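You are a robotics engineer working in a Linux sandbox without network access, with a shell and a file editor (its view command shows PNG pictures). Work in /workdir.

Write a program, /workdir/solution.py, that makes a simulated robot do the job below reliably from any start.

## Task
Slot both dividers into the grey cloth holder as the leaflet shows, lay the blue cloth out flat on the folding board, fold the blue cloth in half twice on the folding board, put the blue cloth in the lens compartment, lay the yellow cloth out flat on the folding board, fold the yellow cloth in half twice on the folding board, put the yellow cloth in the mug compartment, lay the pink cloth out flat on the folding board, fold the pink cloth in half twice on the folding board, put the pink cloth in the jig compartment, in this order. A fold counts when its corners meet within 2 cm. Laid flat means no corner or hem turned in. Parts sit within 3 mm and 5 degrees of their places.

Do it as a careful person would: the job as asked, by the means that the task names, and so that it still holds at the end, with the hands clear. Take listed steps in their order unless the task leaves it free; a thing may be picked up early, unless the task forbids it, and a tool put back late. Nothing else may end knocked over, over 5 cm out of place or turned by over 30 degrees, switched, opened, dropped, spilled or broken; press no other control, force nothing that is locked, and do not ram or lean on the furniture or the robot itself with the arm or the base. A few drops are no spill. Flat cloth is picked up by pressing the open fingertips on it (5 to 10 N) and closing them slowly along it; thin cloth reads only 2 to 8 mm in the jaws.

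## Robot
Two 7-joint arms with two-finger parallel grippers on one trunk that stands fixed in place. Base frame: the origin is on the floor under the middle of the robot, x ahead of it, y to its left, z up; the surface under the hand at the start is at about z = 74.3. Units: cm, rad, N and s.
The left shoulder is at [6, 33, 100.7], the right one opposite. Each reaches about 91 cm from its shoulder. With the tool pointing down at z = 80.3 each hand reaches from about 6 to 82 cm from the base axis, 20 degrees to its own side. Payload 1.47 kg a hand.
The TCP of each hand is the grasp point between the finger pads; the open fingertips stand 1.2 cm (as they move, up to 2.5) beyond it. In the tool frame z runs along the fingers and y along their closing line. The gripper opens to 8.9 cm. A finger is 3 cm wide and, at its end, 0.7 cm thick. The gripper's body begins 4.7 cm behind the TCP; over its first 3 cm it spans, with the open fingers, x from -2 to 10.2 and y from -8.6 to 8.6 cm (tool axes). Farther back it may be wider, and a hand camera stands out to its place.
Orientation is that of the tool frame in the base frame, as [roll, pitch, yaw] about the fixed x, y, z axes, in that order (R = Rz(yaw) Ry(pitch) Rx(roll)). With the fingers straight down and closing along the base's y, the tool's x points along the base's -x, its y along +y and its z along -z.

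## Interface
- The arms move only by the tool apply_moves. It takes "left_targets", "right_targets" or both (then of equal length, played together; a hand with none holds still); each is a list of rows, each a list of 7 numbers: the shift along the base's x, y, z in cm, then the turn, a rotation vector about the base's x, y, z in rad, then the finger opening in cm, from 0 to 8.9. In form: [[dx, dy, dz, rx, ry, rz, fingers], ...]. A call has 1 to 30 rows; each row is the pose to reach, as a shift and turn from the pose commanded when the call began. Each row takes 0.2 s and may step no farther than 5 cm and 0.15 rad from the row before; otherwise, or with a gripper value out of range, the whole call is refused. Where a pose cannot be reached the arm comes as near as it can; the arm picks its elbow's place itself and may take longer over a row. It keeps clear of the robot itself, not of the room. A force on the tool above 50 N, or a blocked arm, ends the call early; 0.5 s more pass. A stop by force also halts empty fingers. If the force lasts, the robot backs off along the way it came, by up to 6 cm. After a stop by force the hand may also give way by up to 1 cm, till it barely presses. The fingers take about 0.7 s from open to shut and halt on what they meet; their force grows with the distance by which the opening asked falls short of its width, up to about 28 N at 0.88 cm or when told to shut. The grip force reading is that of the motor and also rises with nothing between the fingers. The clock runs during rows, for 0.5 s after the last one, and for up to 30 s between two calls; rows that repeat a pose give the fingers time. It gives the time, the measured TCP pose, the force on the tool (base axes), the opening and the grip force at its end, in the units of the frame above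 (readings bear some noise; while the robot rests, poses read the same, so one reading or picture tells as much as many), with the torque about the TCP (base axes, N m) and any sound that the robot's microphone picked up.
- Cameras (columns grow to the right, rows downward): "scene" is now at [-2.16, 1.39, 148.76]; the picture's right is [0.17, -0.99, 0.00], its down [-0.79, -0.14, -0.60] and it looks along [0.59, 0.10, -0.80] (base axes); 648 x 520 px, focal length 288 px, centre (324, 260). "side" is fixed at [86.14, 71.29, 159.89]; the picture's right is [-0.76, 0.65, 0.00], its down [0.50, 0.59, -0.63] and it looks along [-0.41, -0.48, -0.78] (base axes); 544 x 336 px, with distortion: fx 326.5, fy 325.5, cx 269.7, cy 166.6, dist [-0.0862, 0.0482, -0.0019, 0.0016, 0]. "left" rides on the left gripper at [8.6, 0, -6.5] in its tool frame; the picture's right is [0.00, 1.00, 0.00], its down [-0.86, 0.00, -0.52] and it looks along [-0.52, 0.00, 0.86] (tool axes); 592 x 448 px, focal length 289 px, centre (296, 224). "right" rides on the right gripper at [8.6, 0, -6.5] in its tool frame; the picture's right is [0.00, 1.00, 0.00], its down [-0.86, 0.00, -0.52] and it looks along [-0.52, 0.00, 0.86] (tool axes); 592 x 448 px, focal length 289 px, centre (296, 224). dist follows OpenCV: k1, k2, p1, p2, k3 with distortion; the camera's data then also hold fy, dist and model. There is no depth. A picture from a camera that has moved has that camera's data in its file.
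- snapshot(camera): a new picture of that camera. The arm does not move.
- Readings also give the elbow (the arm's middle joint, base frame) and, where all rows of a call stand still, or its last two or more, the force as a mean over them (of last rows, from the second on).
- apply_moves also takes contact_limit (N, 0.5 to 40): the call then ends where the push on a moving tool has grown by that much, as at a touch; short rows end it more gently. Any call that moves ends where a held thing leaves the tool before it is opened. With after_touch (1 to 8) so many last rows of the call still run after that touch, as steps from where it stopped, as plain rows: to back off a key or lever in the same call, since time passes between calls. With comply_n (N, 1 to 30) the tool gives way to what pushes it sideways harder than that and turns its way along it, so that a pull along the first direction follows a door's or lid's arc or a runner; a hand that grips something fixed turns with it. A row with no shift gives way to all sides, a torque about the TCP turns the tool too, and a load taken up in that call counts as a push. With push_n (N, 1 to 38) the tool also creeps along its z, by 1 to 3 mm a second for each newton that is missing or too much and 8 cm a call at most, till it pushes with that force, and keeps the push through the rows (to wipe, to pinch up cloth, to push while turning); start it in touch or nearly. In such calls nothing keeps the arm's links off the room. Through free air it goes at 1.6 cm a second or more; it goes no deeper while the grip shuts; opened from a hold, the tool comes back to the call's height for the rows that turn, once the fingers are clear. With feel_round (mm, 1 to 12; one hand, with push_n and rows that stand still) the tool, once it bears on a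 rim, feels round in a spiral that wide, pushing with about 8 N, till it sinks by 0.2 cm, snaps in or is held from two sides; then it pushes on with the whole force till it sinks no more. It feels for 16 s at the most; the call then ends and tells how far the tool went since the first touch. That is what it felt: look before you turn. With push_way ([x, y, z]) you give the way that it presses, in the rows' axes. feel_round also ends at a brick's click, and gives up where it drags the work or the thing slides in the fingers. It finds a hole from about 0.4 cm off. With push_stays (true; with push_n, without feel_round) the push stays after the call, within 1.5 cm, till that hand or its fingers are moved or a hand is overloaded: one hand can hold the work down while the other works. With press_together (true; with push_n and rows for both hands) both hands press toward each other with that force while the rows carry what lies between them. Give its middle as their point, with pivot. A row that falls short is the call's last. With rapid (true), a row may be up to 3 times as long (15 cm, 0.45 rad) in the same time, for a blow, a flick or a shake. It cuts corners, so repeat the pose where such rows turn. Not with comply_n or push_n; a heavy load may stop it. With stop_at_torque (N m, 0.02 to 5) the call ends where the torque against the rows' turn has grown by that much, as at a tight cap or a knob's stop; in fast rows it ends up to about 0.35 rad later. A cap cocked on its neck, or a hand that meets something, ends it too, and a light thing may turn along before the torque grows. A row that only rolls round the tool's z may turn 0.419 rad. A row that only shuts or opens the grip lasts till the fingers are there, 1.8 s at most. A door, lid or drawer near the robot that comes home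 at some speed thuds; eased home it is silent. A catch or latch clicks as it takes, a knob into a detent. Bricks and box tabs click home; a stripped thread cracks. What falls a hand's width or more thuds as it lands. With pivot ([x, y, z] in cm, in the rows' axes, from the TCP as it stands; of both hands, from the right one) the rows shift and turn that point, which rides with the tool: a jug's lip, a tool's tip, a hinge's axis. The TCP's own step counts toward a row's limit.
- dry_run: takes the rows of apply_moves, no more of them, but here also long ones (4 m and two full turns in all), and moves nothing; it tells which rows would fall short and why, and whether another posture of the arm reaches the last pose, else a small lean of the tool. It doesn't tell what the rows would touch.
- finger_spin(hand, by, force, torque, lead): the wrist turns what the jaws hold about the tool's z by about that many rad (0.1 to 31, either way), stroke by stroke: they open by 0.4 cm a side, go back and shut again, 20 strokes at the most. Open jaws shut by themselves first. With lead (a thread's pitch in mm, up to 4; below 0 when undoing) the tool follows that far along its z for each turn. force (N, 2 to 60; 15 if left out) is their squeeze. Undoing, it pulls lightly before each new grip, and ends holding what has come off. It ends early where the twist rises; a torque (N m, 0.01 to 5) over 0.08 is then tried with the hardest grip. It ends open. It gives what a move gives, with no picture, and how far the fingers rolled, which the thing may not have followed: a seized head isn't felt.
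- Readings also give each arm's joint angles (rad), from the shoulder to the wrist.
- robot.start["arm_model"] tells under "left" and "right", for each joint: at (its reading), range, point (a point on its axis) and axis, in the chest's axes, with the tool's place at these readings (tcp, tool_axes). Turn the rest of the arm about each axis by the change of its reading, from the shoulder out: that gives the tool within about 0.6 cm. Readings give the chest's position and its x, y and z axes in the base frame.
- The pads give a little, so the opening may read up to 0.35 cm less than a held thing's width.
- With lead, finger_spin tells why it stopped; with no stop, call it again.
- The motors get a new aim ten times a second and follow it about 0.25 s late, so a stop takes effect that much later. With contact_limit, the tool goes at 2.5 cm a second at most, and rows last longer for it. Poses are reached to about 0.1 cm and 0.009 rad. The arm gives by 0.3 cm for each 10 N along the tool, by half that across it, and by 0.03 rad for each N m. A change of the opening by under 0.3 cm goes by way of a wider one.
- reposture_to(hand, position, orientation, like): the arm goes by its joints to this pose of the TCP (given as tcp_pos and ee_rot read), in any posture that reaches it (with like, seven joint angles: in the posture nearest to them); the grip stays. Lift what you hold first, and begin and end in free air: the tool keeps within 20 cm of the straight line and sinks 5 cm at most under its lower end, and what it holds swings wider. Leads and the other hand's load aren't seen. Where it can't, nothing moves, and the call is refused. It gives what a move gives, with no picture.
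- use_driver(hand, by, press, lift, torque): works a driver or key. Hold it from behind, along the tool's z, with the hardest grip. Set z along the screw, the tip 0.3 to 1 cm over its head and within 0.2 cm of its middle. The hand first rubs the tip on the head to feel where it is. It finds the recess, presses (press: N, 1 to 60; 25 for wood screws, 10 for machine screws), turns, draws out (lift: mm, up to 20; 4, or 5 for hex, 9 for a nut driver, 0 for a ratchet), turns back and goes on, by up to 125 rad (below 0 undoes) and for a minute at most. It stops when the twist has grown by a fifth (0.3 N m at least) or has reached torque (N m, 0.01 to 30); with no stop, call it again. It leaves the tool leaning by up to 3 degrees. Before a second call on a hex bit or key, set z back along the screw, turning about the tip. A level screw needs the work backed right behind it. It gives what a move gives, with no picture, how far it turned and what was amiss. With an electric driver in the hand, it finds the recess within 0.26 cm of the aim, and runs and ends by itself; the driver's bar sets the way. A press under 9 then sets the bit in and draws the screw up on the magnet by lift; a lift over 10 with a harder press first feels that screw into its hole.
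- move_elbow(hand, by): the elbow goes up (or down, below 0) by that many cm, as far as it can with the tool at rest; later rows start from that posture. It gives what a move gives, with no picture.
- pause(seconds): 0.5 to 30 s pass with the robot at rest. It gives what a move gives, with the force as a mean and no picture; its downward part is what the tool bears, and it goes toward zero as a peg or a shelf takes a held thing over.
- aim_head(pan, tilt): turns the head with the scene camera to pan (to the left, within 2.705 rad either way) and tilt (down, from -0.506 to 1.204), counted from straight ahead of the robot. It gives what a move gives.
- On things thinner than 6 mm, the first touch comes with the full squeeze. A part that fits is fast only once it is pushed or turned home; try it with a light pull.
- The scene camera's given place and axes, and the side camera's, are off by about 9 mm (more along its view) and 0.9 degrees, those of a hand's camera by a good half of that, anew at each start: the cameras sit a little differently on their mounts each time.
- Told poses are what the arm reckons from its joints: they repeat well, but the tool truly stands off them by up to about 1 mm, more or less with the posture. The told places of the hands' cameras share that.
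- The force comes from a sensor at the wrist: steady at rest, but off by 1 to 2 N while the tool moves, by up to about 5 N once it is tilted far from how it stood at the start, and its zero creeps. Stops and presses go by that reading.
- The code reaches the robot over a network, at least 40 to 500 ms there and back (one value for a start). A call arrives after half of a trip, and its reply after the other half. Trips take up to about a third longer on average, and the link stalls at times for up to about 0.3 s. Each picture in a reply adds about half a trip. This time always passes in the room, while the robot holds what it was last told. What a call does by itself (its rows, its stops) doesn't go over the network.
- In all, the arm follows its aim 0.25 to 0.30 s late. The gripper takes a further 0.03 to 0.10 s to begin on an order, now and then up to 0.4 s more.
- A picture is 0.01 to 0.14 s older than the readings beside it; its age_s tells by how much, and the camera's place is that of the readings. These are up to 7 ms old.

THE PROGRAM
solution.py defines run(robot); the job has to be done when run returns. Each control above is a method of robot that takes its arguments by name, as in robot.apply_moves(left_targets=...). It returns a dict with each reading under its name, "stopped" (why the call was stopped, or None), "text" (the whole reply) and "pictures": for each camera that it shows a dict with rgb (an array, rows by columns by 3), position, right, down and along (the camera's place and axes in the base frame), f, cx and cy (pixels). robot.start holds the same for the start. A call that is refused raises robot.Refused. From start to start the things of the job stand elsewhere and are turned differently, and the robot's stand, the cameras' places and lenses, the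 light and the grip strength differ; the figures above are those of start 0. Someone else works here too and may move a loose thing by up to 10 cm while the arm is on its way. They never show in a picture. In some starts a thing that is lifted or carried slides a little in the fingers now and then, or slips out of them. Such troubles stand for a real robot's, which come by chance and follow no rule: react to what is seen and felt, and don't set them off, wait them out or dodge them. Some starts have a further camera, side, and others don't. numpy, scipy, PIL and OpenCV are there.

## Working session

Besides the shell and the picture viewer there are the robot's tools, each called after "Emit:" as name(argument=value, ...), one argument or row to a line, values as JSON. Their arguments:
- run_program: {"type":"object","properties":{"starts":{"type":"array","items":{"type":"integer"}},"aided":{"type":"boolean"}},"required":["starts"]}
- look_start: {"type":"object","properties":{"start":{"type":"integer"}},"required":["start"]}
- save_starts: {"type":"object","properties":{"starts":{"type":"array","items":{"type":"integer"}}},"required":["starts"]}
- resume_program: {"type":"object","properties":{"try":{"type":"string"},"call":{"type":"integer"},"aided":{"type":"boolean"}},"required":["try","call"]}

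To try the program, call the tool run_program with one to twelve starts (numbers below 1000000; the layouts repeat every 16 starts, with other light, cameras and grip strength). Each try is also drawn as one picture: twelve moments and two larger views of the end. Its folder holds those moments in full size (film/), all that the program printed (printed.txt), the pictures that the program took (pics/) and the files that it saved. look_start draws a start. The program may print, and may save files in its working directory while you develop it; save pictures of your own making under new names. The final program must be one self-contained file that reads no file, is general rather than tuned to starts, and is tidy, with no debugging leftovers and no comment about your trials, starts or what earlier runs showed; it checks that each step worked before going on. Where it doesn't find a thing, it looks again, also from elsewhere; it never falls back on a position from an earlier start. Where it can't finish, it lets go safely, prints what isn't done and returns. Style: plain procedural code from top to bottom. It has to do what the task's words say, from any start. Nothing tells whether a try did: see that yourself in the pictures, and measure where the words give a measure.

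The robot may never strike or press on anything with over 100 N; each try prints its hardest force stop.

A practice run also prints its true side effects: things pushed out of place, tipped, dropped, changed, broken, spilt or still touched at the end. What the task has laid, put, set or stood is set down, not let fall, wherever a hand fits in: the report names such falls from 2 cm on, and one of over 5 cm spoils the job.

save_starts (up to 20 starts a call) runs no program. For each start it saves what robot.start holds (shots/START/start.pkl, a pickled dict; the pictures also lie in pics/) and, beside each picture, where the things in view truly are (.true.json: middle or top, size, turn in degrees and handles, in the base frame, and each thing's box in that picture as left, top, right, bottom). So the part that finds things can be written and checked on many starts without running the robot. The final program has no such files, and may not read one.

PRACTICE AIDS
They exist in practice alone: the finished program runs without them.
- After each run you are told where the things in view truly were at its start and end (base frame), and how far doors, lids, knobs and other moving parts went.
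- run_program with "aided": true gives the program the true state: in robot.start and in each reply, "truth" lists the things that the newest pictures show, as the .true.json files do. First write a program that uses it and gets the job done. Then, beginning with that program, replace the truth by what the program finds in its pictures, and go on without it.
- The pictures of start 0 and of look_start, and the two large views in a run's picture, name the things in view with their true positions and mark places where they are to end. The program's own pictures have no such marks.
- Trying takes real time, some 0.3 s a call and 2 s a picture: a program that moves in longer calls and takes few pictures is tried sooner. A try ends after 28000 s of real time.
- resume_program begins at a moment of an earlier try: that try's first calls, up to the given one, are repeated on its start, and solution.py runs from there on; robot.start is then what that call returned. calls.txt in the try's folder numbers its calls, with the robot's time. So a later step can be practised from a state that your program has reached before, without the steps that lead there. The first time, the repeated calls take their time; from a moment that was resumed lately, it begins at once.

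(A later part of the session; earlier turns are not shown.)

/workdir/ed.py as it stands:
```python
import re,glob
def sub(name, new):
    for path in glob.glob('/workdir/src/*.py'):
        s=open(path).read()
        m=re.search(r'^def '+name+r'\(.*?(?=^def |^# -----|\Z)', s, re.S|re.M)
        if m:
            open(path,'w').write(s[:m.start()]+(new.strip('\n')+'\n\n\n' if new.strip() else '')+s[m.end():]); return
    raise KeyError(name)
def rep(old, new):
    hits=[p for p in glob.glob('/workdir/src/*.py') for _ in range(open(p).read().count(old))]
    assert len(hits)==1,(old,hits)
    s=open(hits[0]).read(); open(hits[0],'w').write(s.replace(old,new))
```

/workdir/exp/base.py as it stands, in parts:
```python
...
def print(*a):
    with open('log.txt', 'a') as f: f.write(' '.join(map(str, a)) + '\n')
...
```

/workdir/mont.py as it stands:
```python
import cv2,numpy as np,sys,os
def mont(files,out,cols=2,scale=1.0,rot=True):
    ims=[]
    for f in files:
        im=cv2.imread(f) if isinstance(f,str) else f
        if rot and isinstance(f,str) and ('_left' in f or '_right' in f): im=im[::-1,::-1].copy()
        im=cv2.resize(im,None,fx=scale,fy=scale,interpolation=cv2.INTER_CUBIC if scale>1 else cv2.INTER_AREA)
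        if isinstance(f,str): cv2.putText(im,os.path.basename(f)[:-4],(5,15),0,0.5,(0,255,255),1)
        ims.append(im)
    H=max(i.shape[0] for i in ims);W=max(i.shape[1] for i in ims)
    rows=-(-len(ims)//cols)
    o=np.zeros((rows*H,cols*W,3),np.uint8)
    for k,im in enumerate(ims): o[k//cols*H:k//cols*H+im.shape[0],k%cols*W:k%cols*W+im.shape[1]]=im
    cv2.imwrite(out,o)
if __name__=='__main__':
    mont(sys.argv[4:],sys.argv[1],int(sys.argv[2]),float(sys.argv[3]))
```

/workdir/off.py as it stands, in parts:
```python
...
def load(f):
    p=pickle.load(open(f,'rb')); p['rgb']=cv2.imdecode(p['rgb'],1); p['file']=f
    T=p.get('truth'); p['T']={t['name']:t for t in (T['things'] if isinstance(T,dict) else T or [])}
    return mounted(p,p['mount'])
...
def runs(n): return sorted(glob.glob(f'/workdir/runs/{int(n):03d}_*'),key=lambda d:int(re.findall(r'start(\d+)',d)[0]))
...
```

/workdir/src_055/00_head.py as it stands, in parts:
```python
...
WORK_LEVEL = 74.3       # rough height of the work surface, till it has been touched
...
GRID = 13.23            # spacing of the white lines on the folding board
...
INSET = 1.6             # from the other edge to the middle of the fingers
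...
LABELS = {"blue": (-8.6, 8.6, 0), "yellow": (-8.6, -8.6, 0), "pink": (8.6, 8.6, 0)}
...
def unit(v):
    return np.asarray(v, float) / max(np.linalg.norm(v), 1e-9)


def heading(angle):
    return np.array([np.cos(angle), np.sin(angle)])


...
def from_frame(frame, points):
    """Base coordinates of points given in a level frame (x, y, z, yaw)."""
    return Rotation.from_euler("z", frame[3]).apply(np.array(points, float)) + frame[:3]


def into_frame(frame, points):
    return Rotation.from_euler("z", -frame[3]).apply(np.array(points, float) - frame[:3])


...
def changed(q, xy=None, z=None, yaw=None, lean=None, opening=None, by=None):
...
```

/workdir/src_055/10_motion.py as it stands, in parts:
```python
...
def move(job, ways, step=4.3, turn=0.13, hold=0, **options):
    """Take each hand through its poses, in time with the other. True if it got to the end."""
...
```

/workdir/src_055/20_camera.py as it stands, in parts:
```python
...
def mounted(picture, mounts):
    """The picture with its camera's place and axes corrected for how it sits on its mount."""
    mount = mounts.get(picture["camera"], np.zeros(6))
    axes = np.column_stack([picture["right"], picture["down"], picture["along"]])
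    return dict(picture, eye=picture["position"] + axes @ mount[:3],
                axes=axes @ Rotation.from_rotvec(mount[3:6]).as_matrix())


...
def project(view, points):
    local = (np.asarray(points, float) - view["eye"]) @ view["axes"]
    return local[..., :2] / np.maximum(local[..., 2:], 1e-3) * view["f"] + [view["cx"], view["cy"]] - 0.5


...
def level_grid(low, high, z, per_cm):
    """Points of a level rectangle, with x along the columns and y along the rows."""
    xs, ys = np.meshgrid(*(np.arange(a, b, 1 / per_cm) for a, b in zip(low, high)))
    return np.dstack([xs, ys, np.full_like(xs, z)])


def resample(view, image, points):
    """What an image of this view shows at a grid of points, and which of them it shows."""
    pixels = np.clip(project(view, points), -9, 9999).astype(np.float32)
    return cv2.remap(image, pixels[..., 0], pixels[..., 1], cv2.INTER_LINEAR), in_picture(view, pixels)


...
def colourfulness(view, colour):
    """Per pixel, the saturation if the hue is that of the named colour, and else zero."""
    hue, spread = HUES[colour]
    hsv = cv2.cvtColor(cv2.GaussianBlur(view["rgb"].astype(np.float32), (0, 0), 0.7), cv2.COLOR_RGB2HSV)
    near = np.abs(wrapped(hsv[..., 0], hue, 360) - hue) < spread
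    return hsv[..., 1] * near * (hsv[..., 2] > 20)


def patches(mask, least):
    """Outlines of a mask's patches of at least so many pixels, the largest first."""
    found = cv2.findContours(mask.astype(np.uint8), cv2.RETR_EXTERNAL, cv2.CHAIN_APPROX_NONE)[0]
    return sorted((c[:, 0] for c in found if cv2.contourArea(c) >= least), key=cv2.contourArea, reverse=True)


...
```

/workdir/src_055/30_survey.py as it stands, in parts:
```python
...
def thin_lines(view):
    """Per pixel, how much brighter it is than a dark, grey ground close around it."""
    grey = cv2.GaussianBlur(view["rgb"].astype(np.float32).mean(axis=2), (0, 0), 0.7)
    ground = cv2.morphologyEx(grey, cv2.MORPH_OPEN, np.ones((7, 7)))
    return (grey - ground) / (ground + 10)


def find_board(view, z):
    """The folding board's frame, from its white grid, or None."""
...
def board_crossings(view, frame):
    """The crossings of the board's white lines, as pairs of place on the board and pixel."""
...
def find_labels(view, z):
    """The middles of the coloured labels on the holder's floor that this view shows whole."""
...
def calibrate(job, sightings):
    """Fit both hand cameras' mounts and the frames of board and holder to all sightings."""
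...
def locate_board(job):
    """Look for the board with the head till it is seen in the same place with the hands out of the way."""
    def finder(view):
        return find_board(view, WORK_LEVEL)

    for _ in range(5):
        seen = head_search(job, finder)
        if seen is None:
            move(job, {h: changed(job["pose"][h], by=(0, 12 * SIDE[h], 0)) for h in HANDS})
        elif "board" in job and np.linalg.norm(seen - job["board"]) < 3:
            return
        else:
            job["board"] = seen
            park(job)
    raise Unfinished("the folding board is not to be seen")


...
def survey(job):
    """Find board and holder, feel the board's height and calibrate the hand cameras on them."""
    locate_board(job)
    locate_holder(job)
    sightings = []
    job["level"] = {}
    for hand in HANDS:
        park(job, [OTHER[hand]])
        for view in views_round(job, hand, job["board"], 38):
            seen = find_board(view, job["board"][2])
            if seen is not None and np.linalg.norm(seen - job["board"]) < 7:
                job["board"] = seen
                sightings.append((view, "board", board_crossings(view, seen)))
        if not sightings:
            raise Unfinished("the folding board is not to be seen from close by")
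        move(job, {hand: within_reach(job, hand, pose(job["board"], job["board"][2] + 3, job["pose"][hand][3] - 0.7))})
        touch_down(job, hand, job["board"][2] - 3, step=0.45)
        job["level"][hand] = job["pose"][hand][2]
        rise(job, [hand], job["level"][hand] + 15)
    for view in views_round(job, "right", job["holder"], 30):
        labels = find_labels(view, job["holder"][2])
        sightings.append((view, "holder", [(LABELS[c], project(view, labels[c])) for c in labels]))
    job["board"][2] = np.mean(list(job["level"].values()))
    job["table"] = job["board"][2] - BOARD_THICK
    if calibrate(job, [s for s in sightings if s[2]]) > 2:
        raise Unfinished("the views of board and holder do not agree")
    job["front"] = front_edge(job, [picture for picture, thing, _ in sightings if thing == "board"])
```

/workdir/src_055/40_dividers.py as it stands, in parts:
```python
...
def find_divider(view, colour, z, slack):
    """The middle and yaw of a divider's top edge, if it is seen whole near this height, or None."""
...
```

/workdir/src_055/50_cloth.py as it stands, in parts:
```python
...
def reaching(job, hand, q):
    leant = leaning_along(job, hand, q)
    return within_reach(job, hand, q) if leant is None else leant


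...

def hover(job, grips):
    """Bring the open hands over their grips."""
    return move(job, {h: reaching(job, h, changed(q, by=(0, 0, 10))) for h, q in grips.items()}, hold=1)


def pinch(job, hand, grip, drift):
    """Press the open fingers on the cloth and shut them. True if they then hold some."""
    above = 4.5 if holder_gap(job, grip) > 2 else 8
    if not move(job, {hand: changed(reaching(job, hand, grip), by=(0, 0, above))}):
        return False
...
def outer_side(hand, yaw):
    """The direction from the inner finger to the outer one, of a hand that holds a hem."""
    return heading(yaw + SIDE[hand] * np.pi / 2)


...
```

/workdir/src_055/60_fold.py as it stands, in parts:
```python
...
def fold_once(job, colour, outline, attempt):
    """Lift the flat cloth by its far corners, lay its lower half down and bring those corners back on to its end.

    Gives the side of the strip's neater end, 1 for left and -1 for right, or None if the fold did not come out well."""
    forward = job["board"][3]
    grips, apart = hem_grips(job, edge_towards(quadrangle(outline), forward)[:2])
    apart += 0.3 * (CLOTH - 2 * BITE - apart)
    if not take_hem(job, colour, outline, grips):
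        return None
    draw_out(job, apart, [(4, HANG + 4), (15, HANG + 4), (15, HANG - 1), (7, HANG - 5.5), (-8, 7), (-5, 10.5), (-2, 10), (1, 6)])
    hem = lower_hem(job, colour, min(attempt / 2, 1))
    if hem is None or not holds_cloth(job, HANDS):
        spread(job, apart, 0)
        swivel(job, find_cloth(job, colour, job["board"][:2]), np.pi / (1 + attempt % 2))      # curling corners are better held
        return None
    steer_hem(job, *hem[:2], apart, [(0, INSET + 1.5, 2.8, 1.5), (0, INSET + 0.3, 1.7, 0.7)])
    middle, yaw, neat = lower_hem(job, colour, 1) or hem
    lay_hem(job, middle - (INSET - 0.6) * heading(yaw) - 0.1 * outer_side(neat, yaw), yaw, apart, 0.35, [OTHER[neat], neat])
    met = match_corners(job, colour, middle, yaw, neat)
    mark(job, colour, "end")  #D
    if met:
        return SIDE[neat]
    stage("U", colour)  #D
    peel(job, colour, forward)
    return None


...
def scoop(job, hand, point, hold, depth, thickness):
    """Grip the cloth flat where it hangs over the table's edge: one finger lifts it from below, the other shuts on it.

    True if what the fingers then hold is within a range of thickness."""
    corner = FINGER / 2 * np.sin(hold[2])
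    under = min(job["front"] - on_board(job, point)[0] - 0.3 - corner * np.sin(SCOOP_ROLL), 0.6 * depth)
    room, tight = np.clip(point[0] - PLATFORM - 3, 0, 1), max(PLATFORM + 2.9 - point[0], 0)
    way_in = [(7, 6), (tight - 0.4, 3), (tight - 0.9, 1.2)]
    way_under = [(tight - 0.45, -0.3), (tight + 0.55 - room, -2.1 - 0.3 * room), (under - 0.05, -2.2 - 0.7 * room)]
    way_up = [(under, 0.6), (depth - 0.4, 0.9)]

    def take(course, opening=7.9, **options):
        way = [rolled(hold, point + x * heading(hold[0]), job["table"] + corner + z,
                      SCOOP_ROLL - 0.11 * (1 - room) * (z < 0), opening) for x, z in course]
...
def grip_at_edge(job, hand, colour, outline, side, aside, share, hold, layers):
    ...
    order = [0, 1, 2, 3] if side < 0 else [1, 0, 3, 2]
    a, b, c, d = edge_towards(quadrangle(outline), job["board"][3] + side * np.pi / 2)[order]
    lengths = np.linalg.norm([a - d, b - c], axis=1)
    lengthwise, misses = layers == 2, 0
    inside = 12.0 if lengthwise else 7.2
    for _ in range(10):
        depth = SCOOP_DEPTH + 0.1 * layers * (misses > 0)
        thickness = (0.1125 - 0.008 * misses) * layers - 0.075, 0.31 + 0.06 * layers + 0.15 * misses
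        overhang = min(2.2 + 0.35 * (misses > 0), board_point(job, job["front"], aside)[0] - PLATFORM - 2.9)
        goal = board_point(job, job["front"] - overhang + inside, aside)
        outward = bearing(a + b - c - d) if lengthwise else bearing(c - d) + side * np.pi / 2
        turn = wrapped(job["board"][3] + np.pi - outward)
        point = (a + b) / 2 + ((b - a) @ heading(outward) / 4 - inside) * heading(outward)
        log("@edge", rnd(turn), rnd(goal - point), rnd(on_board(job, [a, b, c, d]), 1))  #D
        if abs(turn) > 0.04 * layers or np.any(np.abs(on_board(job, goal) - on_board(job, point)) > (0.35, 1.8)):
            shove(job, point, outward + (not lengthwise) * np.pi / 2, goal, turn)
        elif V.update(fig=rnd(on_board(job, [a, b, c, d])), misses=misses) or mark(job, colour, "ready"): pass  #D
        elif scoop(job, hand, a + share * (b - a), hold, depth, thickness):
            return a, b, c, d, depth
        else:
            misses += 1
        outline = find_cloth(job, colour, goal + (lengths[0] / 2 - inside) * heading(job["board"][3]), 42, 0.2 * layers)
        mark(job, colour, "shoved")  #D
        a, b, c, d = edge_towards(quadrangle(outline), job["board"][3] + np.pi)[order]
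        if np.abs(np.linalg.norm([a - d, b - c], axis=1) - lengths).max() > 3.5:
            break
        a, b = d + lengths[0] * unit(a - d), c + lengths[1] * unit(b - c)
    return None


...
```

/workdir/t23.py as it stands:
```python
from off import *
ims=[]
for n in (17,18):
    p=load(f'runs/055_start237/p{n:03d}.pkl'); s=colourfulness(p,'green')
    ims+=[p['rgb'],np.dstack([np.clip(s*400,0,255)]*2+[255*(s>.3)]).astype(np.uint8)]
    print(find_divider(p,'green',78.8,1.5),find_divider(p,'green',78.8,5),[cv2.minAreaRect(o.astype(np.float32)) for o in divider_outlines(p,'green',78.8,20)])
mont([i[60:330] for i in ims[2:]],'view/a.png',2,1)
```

```bash
cd /workdir && cat > t25.py <<'E'
from off import *
for d in ('runs/055_start237','runs/055_start229'):
  for n in (17,18,19):
    p=load(f'{d}/p{n:03d}.pkl')
    print(d,n,p['camera'],p['tag'],{k:p[k] for k in p if k in('f','cx','cy','dist','fy','model')},p['eye'],list(p['T']))
    g=p['T'].get('green divider'); print(g)
    print(find_divider(p,'green',78.8,5))
E
python3 t25.py; python3 t23.py
```

```text
runs/055_start237 17 right None {'f': 289.3, 'cx': 296.0, 'cy': 224.0} [ 47.41 -27.95 108.3 ] ['green divider', 'orange divider', 'blue cloth', 'folding board', 'lens compartment', 'yellow cloth', 'mug compartment', 'pink cloth', 'jig compartment', 'leaflet']
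{'name': 'green divider', 'centre': [59.0, -31.5, 76.6], 'size': [33.8, 0.4, 4.5], 'yaw': -90.0, 'tilt': 0, 'foot_top_z': [74.4, 78.9]}
[ 59.15 -31.68  78.8    1.57]
runs/055_start237 18 right None {'f': 289.3, 'cx': 296.0, 'cy': 224.0} [ 48.7  -31.64 108.3 ] ['green divider', 'orange divider', 'blue cloth', 'folding board', 'lens compartment', 'yellow cloth', 'mug compartment', 'pink cloth', 'jig compartment', 'leaflet']
{'name': 'green divider', 'centre': [59.0, -31.5, 76.6], 'size': [33.8, 0.4, 4.5], 'yaw': -90.0, 'tilt': 0, 'foot_top_z': [74.4, 78.9]}
[ 59.02 -31.37  78.8    1.57]
runs/055_start237 19 right None {'f': 289.3, 'cx': 296.0, 'cy': 224.0} [ 48.59 -31.32 108.31] ['green divider', 'orange divider', 'blue cloth', 'folding board', 'lens compartment', 'yellow cloth', 'mug compartment', 'pink cloth', 'jig compartment', 'leaflet']
{'name': 'green divider', 'centre': [59.0, -31.5, 76.6], 'size': [33.8, 0.4, 4.5], 'yaw': -90.0, 'tilt': 0, 'foot_top_z': [74.4, 78.9]}
[ 59.   -31.38  78.8    1.57]
runs/055_start229 17 right None {'f': 289.3, 'cx': 296.0, 'cy': 224.0} [ 55.14   4.95 108.61] ['green divider', 'orange divider', 'blue cloth', 'folding board', 'lens compartment', 'yellow cloth', 'mug compartment', 'pink cloth', 'jig compartment', 'leaflet']
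{'name': 'green divider', 'centre': [64.0, 3.5, 76.6], 'size': [33.8, 0.4, 4.5], 'yaw': -90.0, 'tilt': 0, 'foot_top_z': [74.4, 78.9]}
[63.88  3.4  78.8   1.57]
runs/055_start229 18 right None {'f': 289.3, 'cx': 296.0, 'cy': 224.0} [ 37.54 -33.82 108.67] ['green divider', 'orange divider', 'blue cloth', 'folding board', 'lens compartment', 'yellow cloth', 'mug compartment', 'pink cloth', 'jig compartment']
{'name': 'green divider', 'centre': [47.5, -33.6, 76.6], 'size': [33.8, 0.4, 4.5], 'yaw': -90.0, 'tilt': 0, 'foot_top_z': [74.4, 78.9]}
[ 47.34 -33.68  78.8    1.58]
runs/055_start229 19 scene None {'f': 314.2, 'cx': 324.0, 'cy': 260.0} [ -1.62   0.02 149.31] ['green divider', 'orange divider', 'blue cloth', 'folding board', 'lens compartment', 'yellow cloth', 'mug compartment', 'pink cloth', 'jig compartment']
{'name': 'green divider', 'centre': [47.4, -33.6, 76.6], 'size': [33.8, 0.4, 4.5], 'yaw': -90.0, 'tilt': 0, 'foot_top_z': [74.4, 78.9]}
[ 48.7  -31.4   78.8    1.57]
None [ 59.15 -31.68  78.8    1.57] [((58.56676483154297, -31.68143081665039), (2.049999237060547, 35.5), 0.0)]
None [ 59.02 -31.37  78.8    1.57] [((58.59585952758789, -31.37000846862793), (1.8540680408477783, 35.40000915527344), 0.15570417046546936)]
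```

View /workdir/view/a.png

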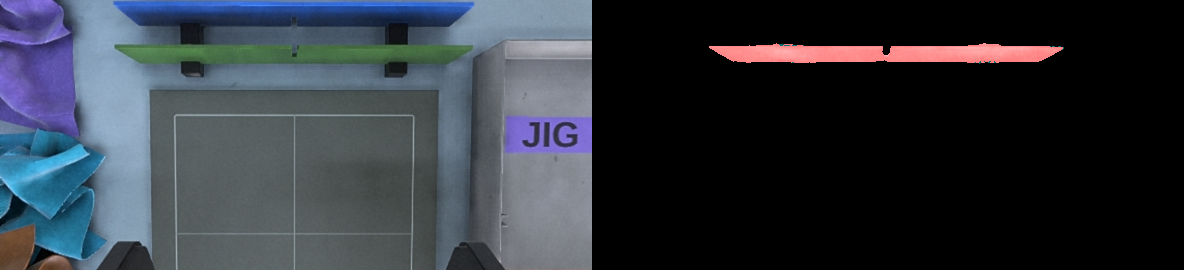

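```bash
cd /workdir && cat > t25.py <<'E'
from off import *
for d,n in (('runs/055_start237',18),('runs/055_start229',17),('runs/055_start226',17),('runs/055_start224',17)):
    p=load(f'{d}/p{n:03d}.pkl')
    g=p['T'].get('green divider'); c=np.array(g['centre']); 
    ends=np.array([[c[0],c[1]+s*16.9,78.85] for s in (1,-1)])
    raw=mounted(p,{})
    s=colourfulness(p,'green')>0.3
    o=patches(s,100)[0]
    print(d,'seen',o[:,0].min(),o[:,0].max(),'proj',project(p,ends).ravel(),'raw',project(raw,ends).ravel(),p['eye'],raw['eye'],p['mount']['right'])
    b=p['known']['board']; print(b,p['T']['folding board'])
    prs=board_crossings(p,b)
    for own,px in prs: print(own,px,project(p,from_frame(b,own)))
E
python3 t25.py
```

```text
runs/055_start237 seen 117 470 proj [126.15 107.82 463.57 108.64] raw [125.81 112.99 461.88 112.84] [ 48.7  -31.64 108.3 ] [ 49.06 -31.7  108.37] [-0.06  0.36  0.09 -0.   -0.   -0.  ]
[ 39.96 -31.56  74.36   0.  ] {'name': 'folding board', 'top': [40.0, -31.5, 74.3], 'size': [32.0, 32.0], 'yaw': 90.0}
(0, -13.23, 0) [411.57 292.61] [406.73 285.29]
(0, 0, 0) [293.95 292.35] [295.01 285.03]
(0, 13.23, 0) [176.2  292.09] [183.39 284.77]
(13.23, -13.23, 0) [413.35 174.92] [408.81 172.84]
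(13.23, 0, 0) [294.04 174.76] [295.23 172.62]
(13.23, 13.23, 0) [174.42 174.6 ] [181.74 172.41]
runs/055_start229 seen 146 474 proj [142.51 125.35 475.84 120.94] raw [140.79 122.3  477.61 120.64] [ 55.14   4.95 108.61] [ 55.07   5.03 108.3 ] [ 0.08 -0.06 -0.31  0.   -0.    0.01]
[44.9   3.41 74.25 -0.  ] {'name': 'folding board', 'top': [45.0, 3.5, 74.3], 'size': [32.0, 32.0], 'yaw': 90.0}
(0, 0, 0) [309.88 294.97] [309.75 295.88]
(0, 13.23, 0) [199.94 296.34] [199.75 297.21]
(13.23, 0, 0) [308.56 184.41] [308.59 185.28]
(13.23, 13.23, 0) [196.86 185.91] [196.71 186.7 ]
runs/055_start226 seen 130 464 proj [128.54 106.29 464.47 104.22] raw [129.17 107.85 465.45 101.56] [ 48.37 -21.12 108.44] [ 48.33 -21.19 108.41] [-0.07 -0.04 -0.03  0.    0.01 -0.01]
[ 40.03 -21.51  74.35   0.  ] {'name': 'folding board', 'top': [40.0, -21.5, 74.3], 'size': [32.0, 32.0], 'yaw': 90.0}
(0, -13.23, 0) [409.33 280.49] [408.85 280.03]
(0, 0, 0) [298.43 281.59] [297.87 281.18]
(0, 13.23, 0) [186.93 282.7 ] [186.5  282.34]
(13.23, -13.23, 0) [410.21 168.5 ] [409.7  168.23]
(13.23, 0, 0) [297.45 169.48] [296.86 169.2 ]
(13.23, 13.23, 0) [184.03 170.46] [183.61 170.18]
runs/055_start224 seen 129 450 proj [126.25  98.63 450.83  99.91] raw [117.    89.76 455.4   90.31] [ 57.39  12.78 109.51] [ 56.99  12.61 108.32] [-0.17 -0.35 -1.21  0.   -0.   -0.  ]
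[49.95 13.4  74.29 -0.  ] {'name': 'folding board', 'top': [50.0, 13.5, 74.3], 'size': [32.0, 32.0], 'yaw': 90.0}
(0, -13.23, 0) [397.59 271.79] [397.64 271.87]
(0, 0, 0) [290.13 271.27] [289.93 271.5 ]
(0, 13.23, 0) [182.55 270.75] [182.12 271.13]
(13.23, -13.23, 0) [399.79 163.18] [399.74 163.29]
(13.23, 0, 0) [290.45 162.74] [290.26 162.86]
(13.23, 13.23, 0) [181.16 162.3 ] [180.66 162.42]
```

```bash
cd /workdir && cat > t26.py <<'E'
from off import *
d='runs/055_start237'
for n in range(1,17):
    p=load(f'{d}/p{n:03d}.pkl')
    p=mounted(p,{})
    seen=find_board(p,74.3)
    print(n,p['camera'],seen, None if seen is None or p['camera']=='scene' else [o[:2] for o,_ in board_crossings(p,seen)], find_labels(p,74.3))
E
python3 t26.py; grep -n "mount\|calib" exp/dbg.py | head; cat exp/dbg.py
```

```text
1 scene [ 39.5 -28.5  74.3   0. ] None {'pink': array([ 50.78, -56.69,  74.3 ])}
2 scene [ 39.5 -28.5  74.3   0. ] None {'blue': array([ 33.69, -57.11,  74.3 ]), 'pink': array([ 50.77, -56.69,  74.3 ])}
3 scene [ 39.5 -28.5  74.3   0. ] None {'blue': array([ 33.69, -57.08,  74.3 ]), 'pink': array([ 50.77, -56.7 ,  74.3 ])}
4 left [ 39.5 -31.   74.3   0. ] [(0, -13.23), (0, 0), (0, 13.23), (13.23, -13.23), (13.23, 0), (13.23, 13.23)] {'pink': array([ 50.62, -58.73,  74.3 ])}
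5 left [ 39.  -32.   74.3   0. ] [(0, -13.23), (0, 0), (0, 13.23), (13.23, -13.23), (13.23, 0), (13.23, 13.23)] {}
6 left [ 39.  -31.5  74.3   0. ] [(0, -13.23), (0, 0), (0, 13.23), (13.23, -13.23), (13.23, 0), (13.23, 13.23)] {}
7 left [ 40.  -32.5  74.3   0. ] [(-13.23, -13.23), (-13.23, 0), (-13.23, 13.23), (0, -13.23), (0, 0), (0, 13.23), (13.23, -13.23), (13.23, 0), (13.23, 13.23)] {'blue': array([ 33.71, -61.02,  74.3 ]), 'pink': array([ 51.01, -60.91,  74.3 ])}
8 right None None {}
9 right None None {'blue': array([ 33.77, -60.71,  74.3 ]), 'pink': array([ 51.85, -60.73,  74.3 ])}
10 right None None {}
11 right None None {'blue': array([ 33.63, -61.21,  74.3 ]), 'pink': array([ 51.81, -61.19,  74.3 ])}
12 right None None {'blue': array([ 33.15, -59.65,  74.3 ]), 'pink': array([ 51.58, -59.62,  74.3 ])}
13 right None None {'blue': array([ 34.08, -59.06,  74.3 ]), 'yellow': array([ 34.03, -77.5 ,  74.3 ]), 'pink': array([ 52.51, -59.11,  74.3 ])}
14 right None None {'blue': array([ 32.87, -60.31,  74.3 ]), 'pink': array([ 51.31, -60.31,  74.3 ])}
15 right None None {'blue': array([ 33.63, -59.39,  74.3 ]), 'yellow': array([ 33.57, -77.8 ,  74.3 ])}
16 scene [ 39.5 -28.5  74.3   0. ] None {'blue': array([ 33.71, -57.07,  74.3 ]), 'pink': array([ 50.78, -56.69,  74.3 ])}
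29:    d = dict(p, truth=r.get("truth"), mount={h: m.copy() for h, m in job["mount"].items()}, pose={h: q.copy() for h, q in job["pose"].items()}, tag=DBG.get("tag"),
import time, pickle, builtins
def log(*a):
    with open("log.txt", "a") as f: f.write(" ".join(map(str, a)) + "\n")
def rnd(a, n=2): return np.round(np.asarray(a, float), n).tolist()
DBG = {"n": 0, "truth": None, "calls": 0}
_send = send
def send(job, rows, **options):
    import inspect
    t = time.time()
    r = _send(job, rows, **options)
    DBG["truth"] = r.get("truth") or DBG["truth"]; DBG["calls"] += 1
    who = ">".join([f.function for f in inspect.stack(0)[1:5] if f.function not in ("move", "g", "<module>", "_run_code", "_run_module_as_main")][:2][::-1])
    s = f"  #{DBG['calls']} [{who}] t={r['time']}"
    for h in rows:
        s += f" | {h[0]} {rnd(job['pose'][h][:6])} F={r[h+'_wrist_force']} o={r[h+'_opening']} g={r[h+'_grasp_force']}"
        if DBG.get("joints"): s += f" T={r[h+'_ft_torque']} j={rnd(r[h+'_joint angles'])}"
    extra = [l[:170] for l in r["text"].split("\n") if not l.startswith(("time", "stops so far", "left_", "right_", "chest", "head pan", "left joints", "right joints"))]
    extra = ["TOUCH" if "changed by as much as was asked" in e else "!! " + e for e in extra]
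    log(s, *extra)
    if DBG.get('show'): show(DBG['show'])
    return r
_photo = photo
def photo(job, camera):
    r = job["robot"].snapshot(camera=camera); DBG["calls"] += 1
    p = dict(r["pictures"][camera], camera=camera)
    DBG["truth"] = r.get("truth") or DBG["truth"]
    DBG["n"] += 1
    p["id"] = DBG["n"]
    d = dict(p, truth=r.get("truth"), mount={h: m.copy() for h, m in job["mount"].items()}, pose={h: q.copy() for h, q in job["pose"].items()}, tag=DBG.get("tag"),
             known={k: job[k] for k in ("board", "holder", "shoulder", "tint") if k in job})
    d["rgb"] = cv2.imencode(".png", p["rgb"])[1]
    pickle.dump(d, open(f"p{DBG['n']:03d}.pkl", "wb"))
    log(f"  #{DBG['calls']} photo p{DBG['n']:03d} {camera} {DBG.get('tag')}")
    return p
def truth(name):
    T = DBG["truth"]
    for t in (T["things"] if isinstance(T, dict) else T or []):
        if t["name"] == name: return t
def show(name):
    t = truth(name)
    log("   TRUTH", name, None if t is None else {k: t[k] for k in t if k not in ("name", "box", "size")})
def short(r):
    if isinstance(r, np.ndarray): return rnd(r) if r.size < 20 else r.shape
    if isinstance(r, (float, np.floating)): return round(float(r), 2)
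    if isinstance(r, np.bool_): return bool(r)
    if isinstance(r, (tuple, list)): return [short(x) for x in r[:6]]
    if isinstance(r, dict): return "view" if "rgb" in r else "job" if "robot" in r else {k: short(x) for k, x in r.items()}
    return r
def traced(*names):
    for name in names:
        def wrap(f, name):
            def g(*a, **k):
                old = DBG.get("tag"); DBG["tag"] = name
                try: r = f(*a, **k)
                finally: DBG["tag"] = old
                log("@" + name, *[x for x in a if isinstance(x, str)], "->", str(short(r)).replace(",", "").replace("'", "")[:300]); return r
            return g
        globals()[name] = wrap(globals()[name], name)
def layout():
    return int(np.argmin(np.linalg.norm(np.array([[50.0, 13.5, 42.8, 45.5], [50.0, -1.5, 42.3, 26.6], [40.0, -21.5, 33.3, 11.3], [50.0, 13.5, 42.8, 45.9], [45.0, -6.5, 35.3, 20.9], [45.0, 3.5, 35.7, 30.3], [50.0, 3.5, 42.0, 37.3], [45.0, -1.5, 37.6, 30.0], [45.0, 3.5, 39.4, 35.0], [45.0, 3.5, 37.0, 34.0], [45.0, 3.5, 38.0, 36.1], [45.0, 3.5, 36.4, 34.9], [50.0, 13.5, 40.8, 45.5], [40.0, -31.5, 34.0, 3.1], [50.0, 8.5, 44.8, 41.0], [55.0, 3.5, 50.0, 34.2]]) - (truth("folding board")["top"][:2] + truth("blue cloth")["centre"][:2]), axis=1)))
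```

```bash
cd /workdir && cat > e1.py <<'E'
from ed import *
sub('find_board','''
def find_board(view, levels):
    """The folding board's frame, from its white grid, at the one of these heights that fits its size best; or None."""
    lines, patch = thin_lines(view), level_grid((-20, -20), (20.1, 20.1), 0, 2)
    grids = [level_grid((5, -90), (100, 90), z, 4) for z in levels]
    maps = [cv2.GaussianBlur(np.minimum(resample(view, lines, points)[0], 0.12), (0, 0), 1.2)[::2, ::2] for points in grids]
    best, frame = 0.7, None
    for yaw in np.radians(np.arange(-44, 46, 2)):
        local = np.abs(into_frame(np.array([0, 0, 0, yaw]), patch.reshape(-1, 3))[:, :2])
        off = np.minimum(local, np.abs(local - GRID)).min(axis=1)
        inside = local.max(axis=1) < GRID + 1
        pattern = np.exp(-(off / 0.6) ** 2) * inside
        pattern = (pattern - pattern[inside].mean()) * inside
        pattern = (pattern / pattern[pattern > 0].sum() / 0.04).reshape(patch.shape[:2])
        for points, image in zip(grids, maps):
            _, score, _, (i, j) = cv2.minMaxLoc(cv2.filter2D(image, -1, pattern, borderType=cv2.BORDER_CONSTANT))
            if score > best:
                best, frame = score, np.append(points[2 * j, 2 * i], yaw)
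    return frame
''')
rep('return find_board(view, WORK_LEVEL)','return find_board(view, WORK_LEVEL + np.array([0, -3, 3]))')
rep('''        elif "board" in job and np.linalg.norm(seen - job["board"]) < 3:
            return
        else:
            job["board"] = seen
''','''        elif "board" in job and np.linalg.norm((seen - job["board"])[:2]) < 4:
            return
        else:
            job["board"] = changed(seen, z=WORK_LEVEL)
''')
rep('''            seen = find_board(view, job["board"][2])
            if seen is not None and np.linalg.norm(seen - job["board"]) < 7:
                job["board"] = seen
                sightings.append((view, "board", board_crossings(view, seen)))
        if not sightings:
''','''            seen = find_board(view, WORK_LEVEL + np.arange(-3, 4))
            if seen is not None and np.linalg.norm((seen - job["board"])[:2]) < 9:
                job["board"] = changed(seen, z=WORK_LEVEL)
                sightings.append((view, "board", board_crossings(view, seen)))
        if not any(pairs and picture["camera"] == hand for picture, _, pairs in sightings):
''')
E
python3 e1.py; cat > t27.py <<'E'
from off import *
import time
for d in runs(55)+runs(54):
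    P=[load(f'{d}/p{n:03d}.pkl') for n in range(1,20)]
    old=P[-1]; T={}
    for p in P: T.update(p['T'])
    job={}; S=[]; zs=[]; heads=[]; t=time.time()
    hands=[p for p in P if p['camera']!='scene'][:12]
    for p in [p for p in P if p['camera']=='scene'][:2]:
        s=find_board(mounted(p,{}),WORK_LEVEL+np.array([0,-3,3])); heads.append(None if s is None else (s[:3]-T['folding board']['top']).round(1).tolist())
    for p in hands[:8]:
        v=mounted(p,{}); seen=find_board(v,WORK_LEVEL+np.arange(-3,4))
        if seen is None: zs.append(None); continue
        job['board']=changed(seen,z=WORK_LEVEL); S.append((v,'board',board_crossings(v,seen))); zs.append(f"{seen[2]-74.3:.0f}/{len(S[-1][2])}")
    job['holder']=old['known']['holder'].copy()
    for p in hands[8:]:
        v=mounted(p,{}); L=find_labels(v,74.3); S.append((v,'holder',[(LABELS[c],project(v,L[c])) for c in L]))
    job['board'][2]=old['known']['board'][2]
    r=calibrate(job,[s for s in S if s[2]])
    print(d[-3:],heads,*zs,round(r,2),job['mount']['left'][:3]-old['mount']['left'][:3],job['mount']['right'][:3]-old['mount']['right'][:3],job['board'][:2]-T['folding board']['top'][:2],round(time.time()-t,1))
E
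python3 t27.py
```

```text
224 [[-1.5, -0.5, 0.0], [-1.5, -0.5, 0.0]] 0/9 0/9 0/6 0/9 -1/6 -1/6 -1/6 -1/6 0.09 [0. 0. 0.] [0. 0. 0.] [-0.05 -0.1 ] 12.4
225 [[-0.5, -0.5, 0.0], [-0.5, -0.5, 0.0]] -1/6 -2/9 -1/6 -1/6 0/6 0/9 0/9 0/6 0.14 [ 0.02 -0.01 -0.  ] [ 0.  0. -0.] [-0.1   0.05] 11.9
226 [[0.0, 0.0, 0.0], [0.0, 0.0, 0.0]] 1/6 2/6 1/6 1/9 0/6 0/6 0/6 0/9 0.31 [0.05 0.01 0.07] [-0.   -0.    0.01] [ 0. -0.] 10.9
228 [[0.0, -2.0, -3.0], [0.0, -2.0, -3.0]] 0/6 0/6 -1/6 0/6 0/6 0/6 -1/9 0/6 0.2 [0. 0. 0.] [-0.    0.01  0.01] [-0.03  0.01] 10.9
229 [[1.5, 1.5, 0.0], [1.5, 1.5, 0.0]] -1/6 -2/9 -2/6 -1/6 0/6 0/6 0/6 -1/9 0.22 [ 0.   -0.01 -0.  ] [ 0.    0.02 -0.02] [-0.09 -0.1 ] 11.2
230 [[-1.5, -0.5, 0.0], [-1.5, -0.5, 0.0]] 0/9 0/6 0/9 0/6 -1/6 -1/6 -1/9 -1/6 0.18 [-0. -0. -0.] [-0.    0.    0.01] [-0.06  0.06] 11.0
231 [[0.5, 0.5, 0.0], [0.5, 0.5, 0.0]] -2/9 -1/6 -1/6 -1/6 -1/9 -1/9 -1/9 -1/9 0.38 [-0.01 -0.    0.06] [-0.02 -0.02 -0.06] [-0.12 -0.05] 11.0
232 [[1.0, -0.5, 0.0], [1.0, -0.5, 0.0]] 0/6 0/6 0/6 -1/9 0/6 0/6 0/6 0/6 0.14 [ 0.01 -0.01 -0.01] [ 0.  0. -0.] [-0.02 -0.02] 11.0
234 [[1.0, -0.5, 0.0], [1.0, -0.5, 0.0]] -1/6 -1/6 -2/9 -1/6 -1/6 0/6 0/6 -1/6 0.2 [0.06 0.09 0.06] [ 0. -0.  0.] [-0.05 -0.05] 11.5
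237 [[-0.5, 3.0, 0.0], [-0.5, 3.0, 0.0]] 0/6 -1/9 0/6 0/9 2/6 2/6 2/6 2/6 0.22 [-0.01  0.01  0.02] [-0.12 -0.39  1.73] [-0.03  0.  ] 11.4
238 [[0.0, 0.5, -3.0], [0.0, 0.5, -3.0]] -1/6 -1/9 -1/6 -1/6 1/6 1/6 1/6 0/9 0.29 [-0.04  0.02  0.01] [ 0.   -0.02 -0.01] [-0.05 -0.05] 11.2
239 [[-1.0, -0.5, 0.0], [-1.0, -0.5, 0.0]] -1/9 -1/6 -1/6 -1/9 0/9 0/9 0/9 0/9 0.22 [-0.02  0.03  0.01] [-0.01 -0.01 -0.  ] [-0.02 -0.07] 11.4
208 [[2.0, -0.5, 0.0], [2.0, -0.5, 0.0]] 0/9 0/6 0/9 1/6 0/6 0/6 -1/9 0/6 0.16 [0.   0.04 0.02] [ 0.01 -0.    0.01] [-0.03  0.05] 11.3
209 [[-2.5, 0.5, -3.0], [-2.5, 0.5, -3.0]] 1/6 1/6 1/6 0/6 0/6 0/9 -1/9 0/6 0.13 [ 0.01 -0.    0.  ] [ 0. -0. -0.] [ 0.04 -0.1 ] 11.4
210 [[0.5, -1.0, -3.0], [0.5, -1.0, -3.0]] 0/6 0/6 0/6 0/6 0/6 1/6 0/9 0/6 0.35 [-0. -0. -0.] [ 0.02 -0.01 -0.02] [-0.    0.01] 11.2
212 [[0.5, -1.0, -3.0], [0.5, -1.0, -3.0]] 0/6 -1/9 0/6 0/6 -1/6 -1/6 -1/6 -1/6 0.25 [ 0.03 -0.02 -0.01] [0.   0.01 0.  ] [-0.12  0.05] 11.4
213 [[-0.5, 1.0, 0.0], [-0.5, 0.5, 0.0]] 0/9 0/6 0/6 0/6 -1/9 -3/1 -1/9 -1/6 0.24 [-0.01 -0.01 -0.01] [ 0.07 -0.01 -0.1 ] [-0.   -0.01] 12.0
214 [[1.0, 1.5, -3.0], [1.0, 1.5, -3.0]] -1/9 0/6 -1/6 0/6 0/9 1/6 0/9 0/9 0.37 [ 0.02 -0.03  0.01] [0.   0.02 0.  ] [-0.06 -0.01] 11.0
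215 [[-0.5, -0.5, 0.0], [-0.5, -0.5, 0.0]] 0/6 0/6 0/6 0/6 -1/6 -1/6 0/6 -1/9 0.27 [-0.  0.  0.] [-0.   -0.01  0.01] [-0.04 -0.11] 11.6
217 [[-0.5, 1.0, 0.0], [-0.5, 1.0, 0.0]] -1/6 -1/6 -1/6 -1/6 1/6 1/6 0/6 1/6 0.17 [-0.  0.  0.] [-0.  0.  0.] [-0.08 -0.03] 11.5
219 [[1.5, 0.0, 0.0], [1.5, 0.0, 0.0]] 1/6 1/6 1/6 1/6 -1/6 -1/9 -1/9 -1/9 0.23 [ 0.03 -0.07 -0.03] [ 0.04  0.   -0.04] [0.05 0.09] 12.0
221 [[1.0, 0.5, -3.0], [-1.0, 1.5, 0.0]] 0/6 0/6 0/6 0/6 0/6 0/6 -1/9 -1/9 0.16 [-0.01 -0.01 -0.01] [ 0.   -0.02 -0.03] [-0.03 -0.07] 11.9
222 [[-0.5, -0.5, 3.0], [-0.5, -0.5, 3.0]] 0/6 0/6 -1/6 0/6 1/9 1/9 1/6 1/6 0.27 [-0.01  0.01  0.  ] [ 0.01 -0.02 -0.01] [-0.05 -0.06] 11.4
223 [[0.5, -1.0, 0.0], [0.5, -1.0, 0.0]] -1/9 -1/9 0/6 -1/6 -1/6 -1/6 -1/6 -1/6 0.3 [-0.01  0.05  0.04] [-0.   -0.01  0.01] [-0.01 -0.02] 11.3
```

```bash
cd /workdir && cat > e2.py <<'E'
from ed import *
rep('np.linalg.norm((seen - job["board"])[:2]) < 9','np.linalg.norm((seen - job["board"])[:2]) < 7')
# 1
rep('overhang = min(2.2 + 0.35 * (misses > 0), board_point','overhang = min(2.2 + 0.1 * layers + 0.2 * (misses > 0), board_point')
rep('((b - a) @ heading(outward) / 4 - inside)','((b - a) @ heading(outward) / 2 - inside)')
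rep('> (0.35, 1.8))','> (0.27, 1.8))')
rep('''        if np.abs(np.linalg.norm([a - d, b - c], axis=1) - lengths).max() > 3.5:
            break
        a, b = d + lengths[0] * unit(a - d), c + lengths[1] * unit(b - c)
''','''        seen = np.linalg.norm([a - d, b - c], axis=1)
        if np.abs(seen - lengths).max() > 3.5:
            break
        whole = np.minimum(lengths, seen + (0.9 if lengthwise else 0.4))
        a, b = d + whole[0] * unit(a - d), c + whole[1] * unit(b - c)
''')
rep('0.6 * depth)','0.75 * depth)')
# 2
rep('(INSET - 0.6)','(INSET - 0.4)')
# 5
sub('hover','''
def hover(job, grips):
    """Bring the open hands over their grips. Two hands swerve apart on the way."""
    ways = {h: [reaching(job, h, changed(q, by=(0, 0, 10)))] for h, q in grips.items()}
    if len(ways) == 2:
        for hand, way in ways.items():
            way.insert(0, changed((job["pose"][hand] + way[0]) / 2, by=4 * outer_side(hand, job["board"][3])))
    return move(job, ways, hold=1)
''')
E
python3 e2.py; grep -n "!!" runs/055_start225/log.txt | cut -c1-330 | head; grep -n "!!" runs/055_start224/log.txt | cut -c1-400 | head
```

```text
80:  #80 [divider_view>look_at] t=155.3 | r [46.84, -37.82, 87.77, -0.08, 0.47, -0.02] F=[0.0, -0.2, -0.1] o=2.88 g=0.0 !! right hand out of reach, approached as far as the arm can: row 1 (row 1: joint 1, 5 at its end (1 is at the shoulder); short by 0.3 cm and 0.035 rad)
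82:  #82 [sight_divider>park] t=156.3 | r [46.93, -37.82, 89.78, -0.08, 0.42, -0.02] F=[0.1, 0.0, 0.0] o=8.88 g=0.0 !! right hand out of reach, approached as far as the arm can: row 1 (row 1: joint 1, 5 at its end (1 is at the shoulder); short by 2.1 cm and 0.052 rad)
230:  #227 [clear_cloth>rise] t=451.4 | l [40.72, 6.52, 74.92, -1.57, 0.0, 0.0] F=[-1.0, -0.1, 0.6] o=8.48 g=0.1 !! stopped in row 3 (left hand): the held thing left the tool; the commanded pose is now the measured one
257:  #252 [clear_cloth>rise] t=505.6 | l [36.04, -3.04, 75.84, -3.14, 0.0, -0.0] F=[-0.5, 0.1, 1.1] o=8.48 g=0.2 !! stopped in row 4 (left hand): the held thing left the tool; the commanded pose is now the measured one
309:  #303 [clear_cloth>rise] t=631.2 | l [49.97, 4.89, 75.67, -1.58, 0.0, -0.0] F=[0.6, 1.8, 0.9] o=8.57 g=0.1 !! stopped in row 4 (left hand): the held thing left the tool; the commanded pose is now the measured one
330:  #324 [shove>slide] t=675.6 | r [47.14, -13.23, 73.09, -0.04, -0.04, -0.01] F=[0.0, -4.7, 3.1] o=8.61 g=5.6 !! stopped in row 9 (right hand): the force on the tool passed its limit at 58 N (the readings are from after the stop); the commanded pose is now the measured one
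331:  #325 [clear_cloth>rise] t=676.6 | r [47.08, -13.24, 73.91, -0.03, -0.04, -0.01] F=[0.5, -0.3, 0.1] o=8.48 g=0.0 !! stopped in row 3 (right hand): the held thing left the tool; the commanded pose is now the measured one
370:  #364 [clear_cloth>rise] t=765.8 | r [49.97, -1.47, 76.3, -0.95, 0.0, 0.0] F=[1.1, 0.1, 2.2] o=8.48 g=0.5 !! stopped in row 4 (right hand): the held thing left the tool; the commanded pose is now the measured one
398:  #392 [clear_cloth>rise] t=825.5 | l [50.45, 4.17, 75.77, -0.09, -0.0, 0.0] F=[0.1, 1.3, 1.2] o=8.76 g=0.0 !! stopped in row 4 (left hand): the held thing left the tool; the commanded pose is now the measured one
418:  #412 [clear_cloth>rise] t=868.7 | r [48.49, -6.85, 75.94, -0.28, 0.01, 0.0] F=[1.2, 0.5, 2.1] o=8.53 g=0.2 !! stopped in row 4 (right hand): the held thing left the tool; the commanded pose is now the measured one
112:  #112 [set_down>hover] t=255.5 | l [47.1, 18.17, 84.65, 0.61, -0.03, -0.01] F=[0.5, -1.0, 0.6] o=0.0 g=22.9 | r [52.98, 9.12, 84.71, 0.62, 0.03, 0.02] F=[1.3, -0.8, 0.7] o=0.0 g=22.0 !! stopped in row 14 (left hand): the force on the tool passed its limit at 50 N (the readings are from after the stop) (hand on the other arm); the commanded pose is now th
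345:  #344 [clear_cloth>rise] t=734.2 | l [40.73, 7.8, 75.06, -1.57, 0.01, -0.0] F=[-0.3, -0.8, 0.2] o=8.48 g=0.0 !! stopped in row 3 (left hand): the held thing left the tool; the commanded pose is now the measured one
381:  #379 [clear_cloth>rise] t=811.2 | l [50.03, 19.43, 75.98, -1.58, -0.0, 0.0] F=[0.2, -1.1, 0.5] o=8.48 g=0.3 !! stopped in row 4 (left hand): the held thing left the tool; the commanded pose is now the measured one
558:  #554 [clear_cloth>rise] t=1215.8 | l [50.13, 13.4, 75.83, 0.0, 0.0, -0.0] F=[1.0, 0.4, 1.4] o=8.48 g=0.2 !! stopped in row 4 (left hand): the held thing left the tool; the commanded pose is now the measured one
833:  #829 [clear_cloth>rise] t=1829.8 | l [50.02, 13.41, 75.49, 0.51, 0.0, -0.0] F=[0.5, -0.4, 1.8] o=8.48 g=0.0 !! stopped in row 3 (left hand): the held thing left the tool; the commanded pose is now the measured one
```

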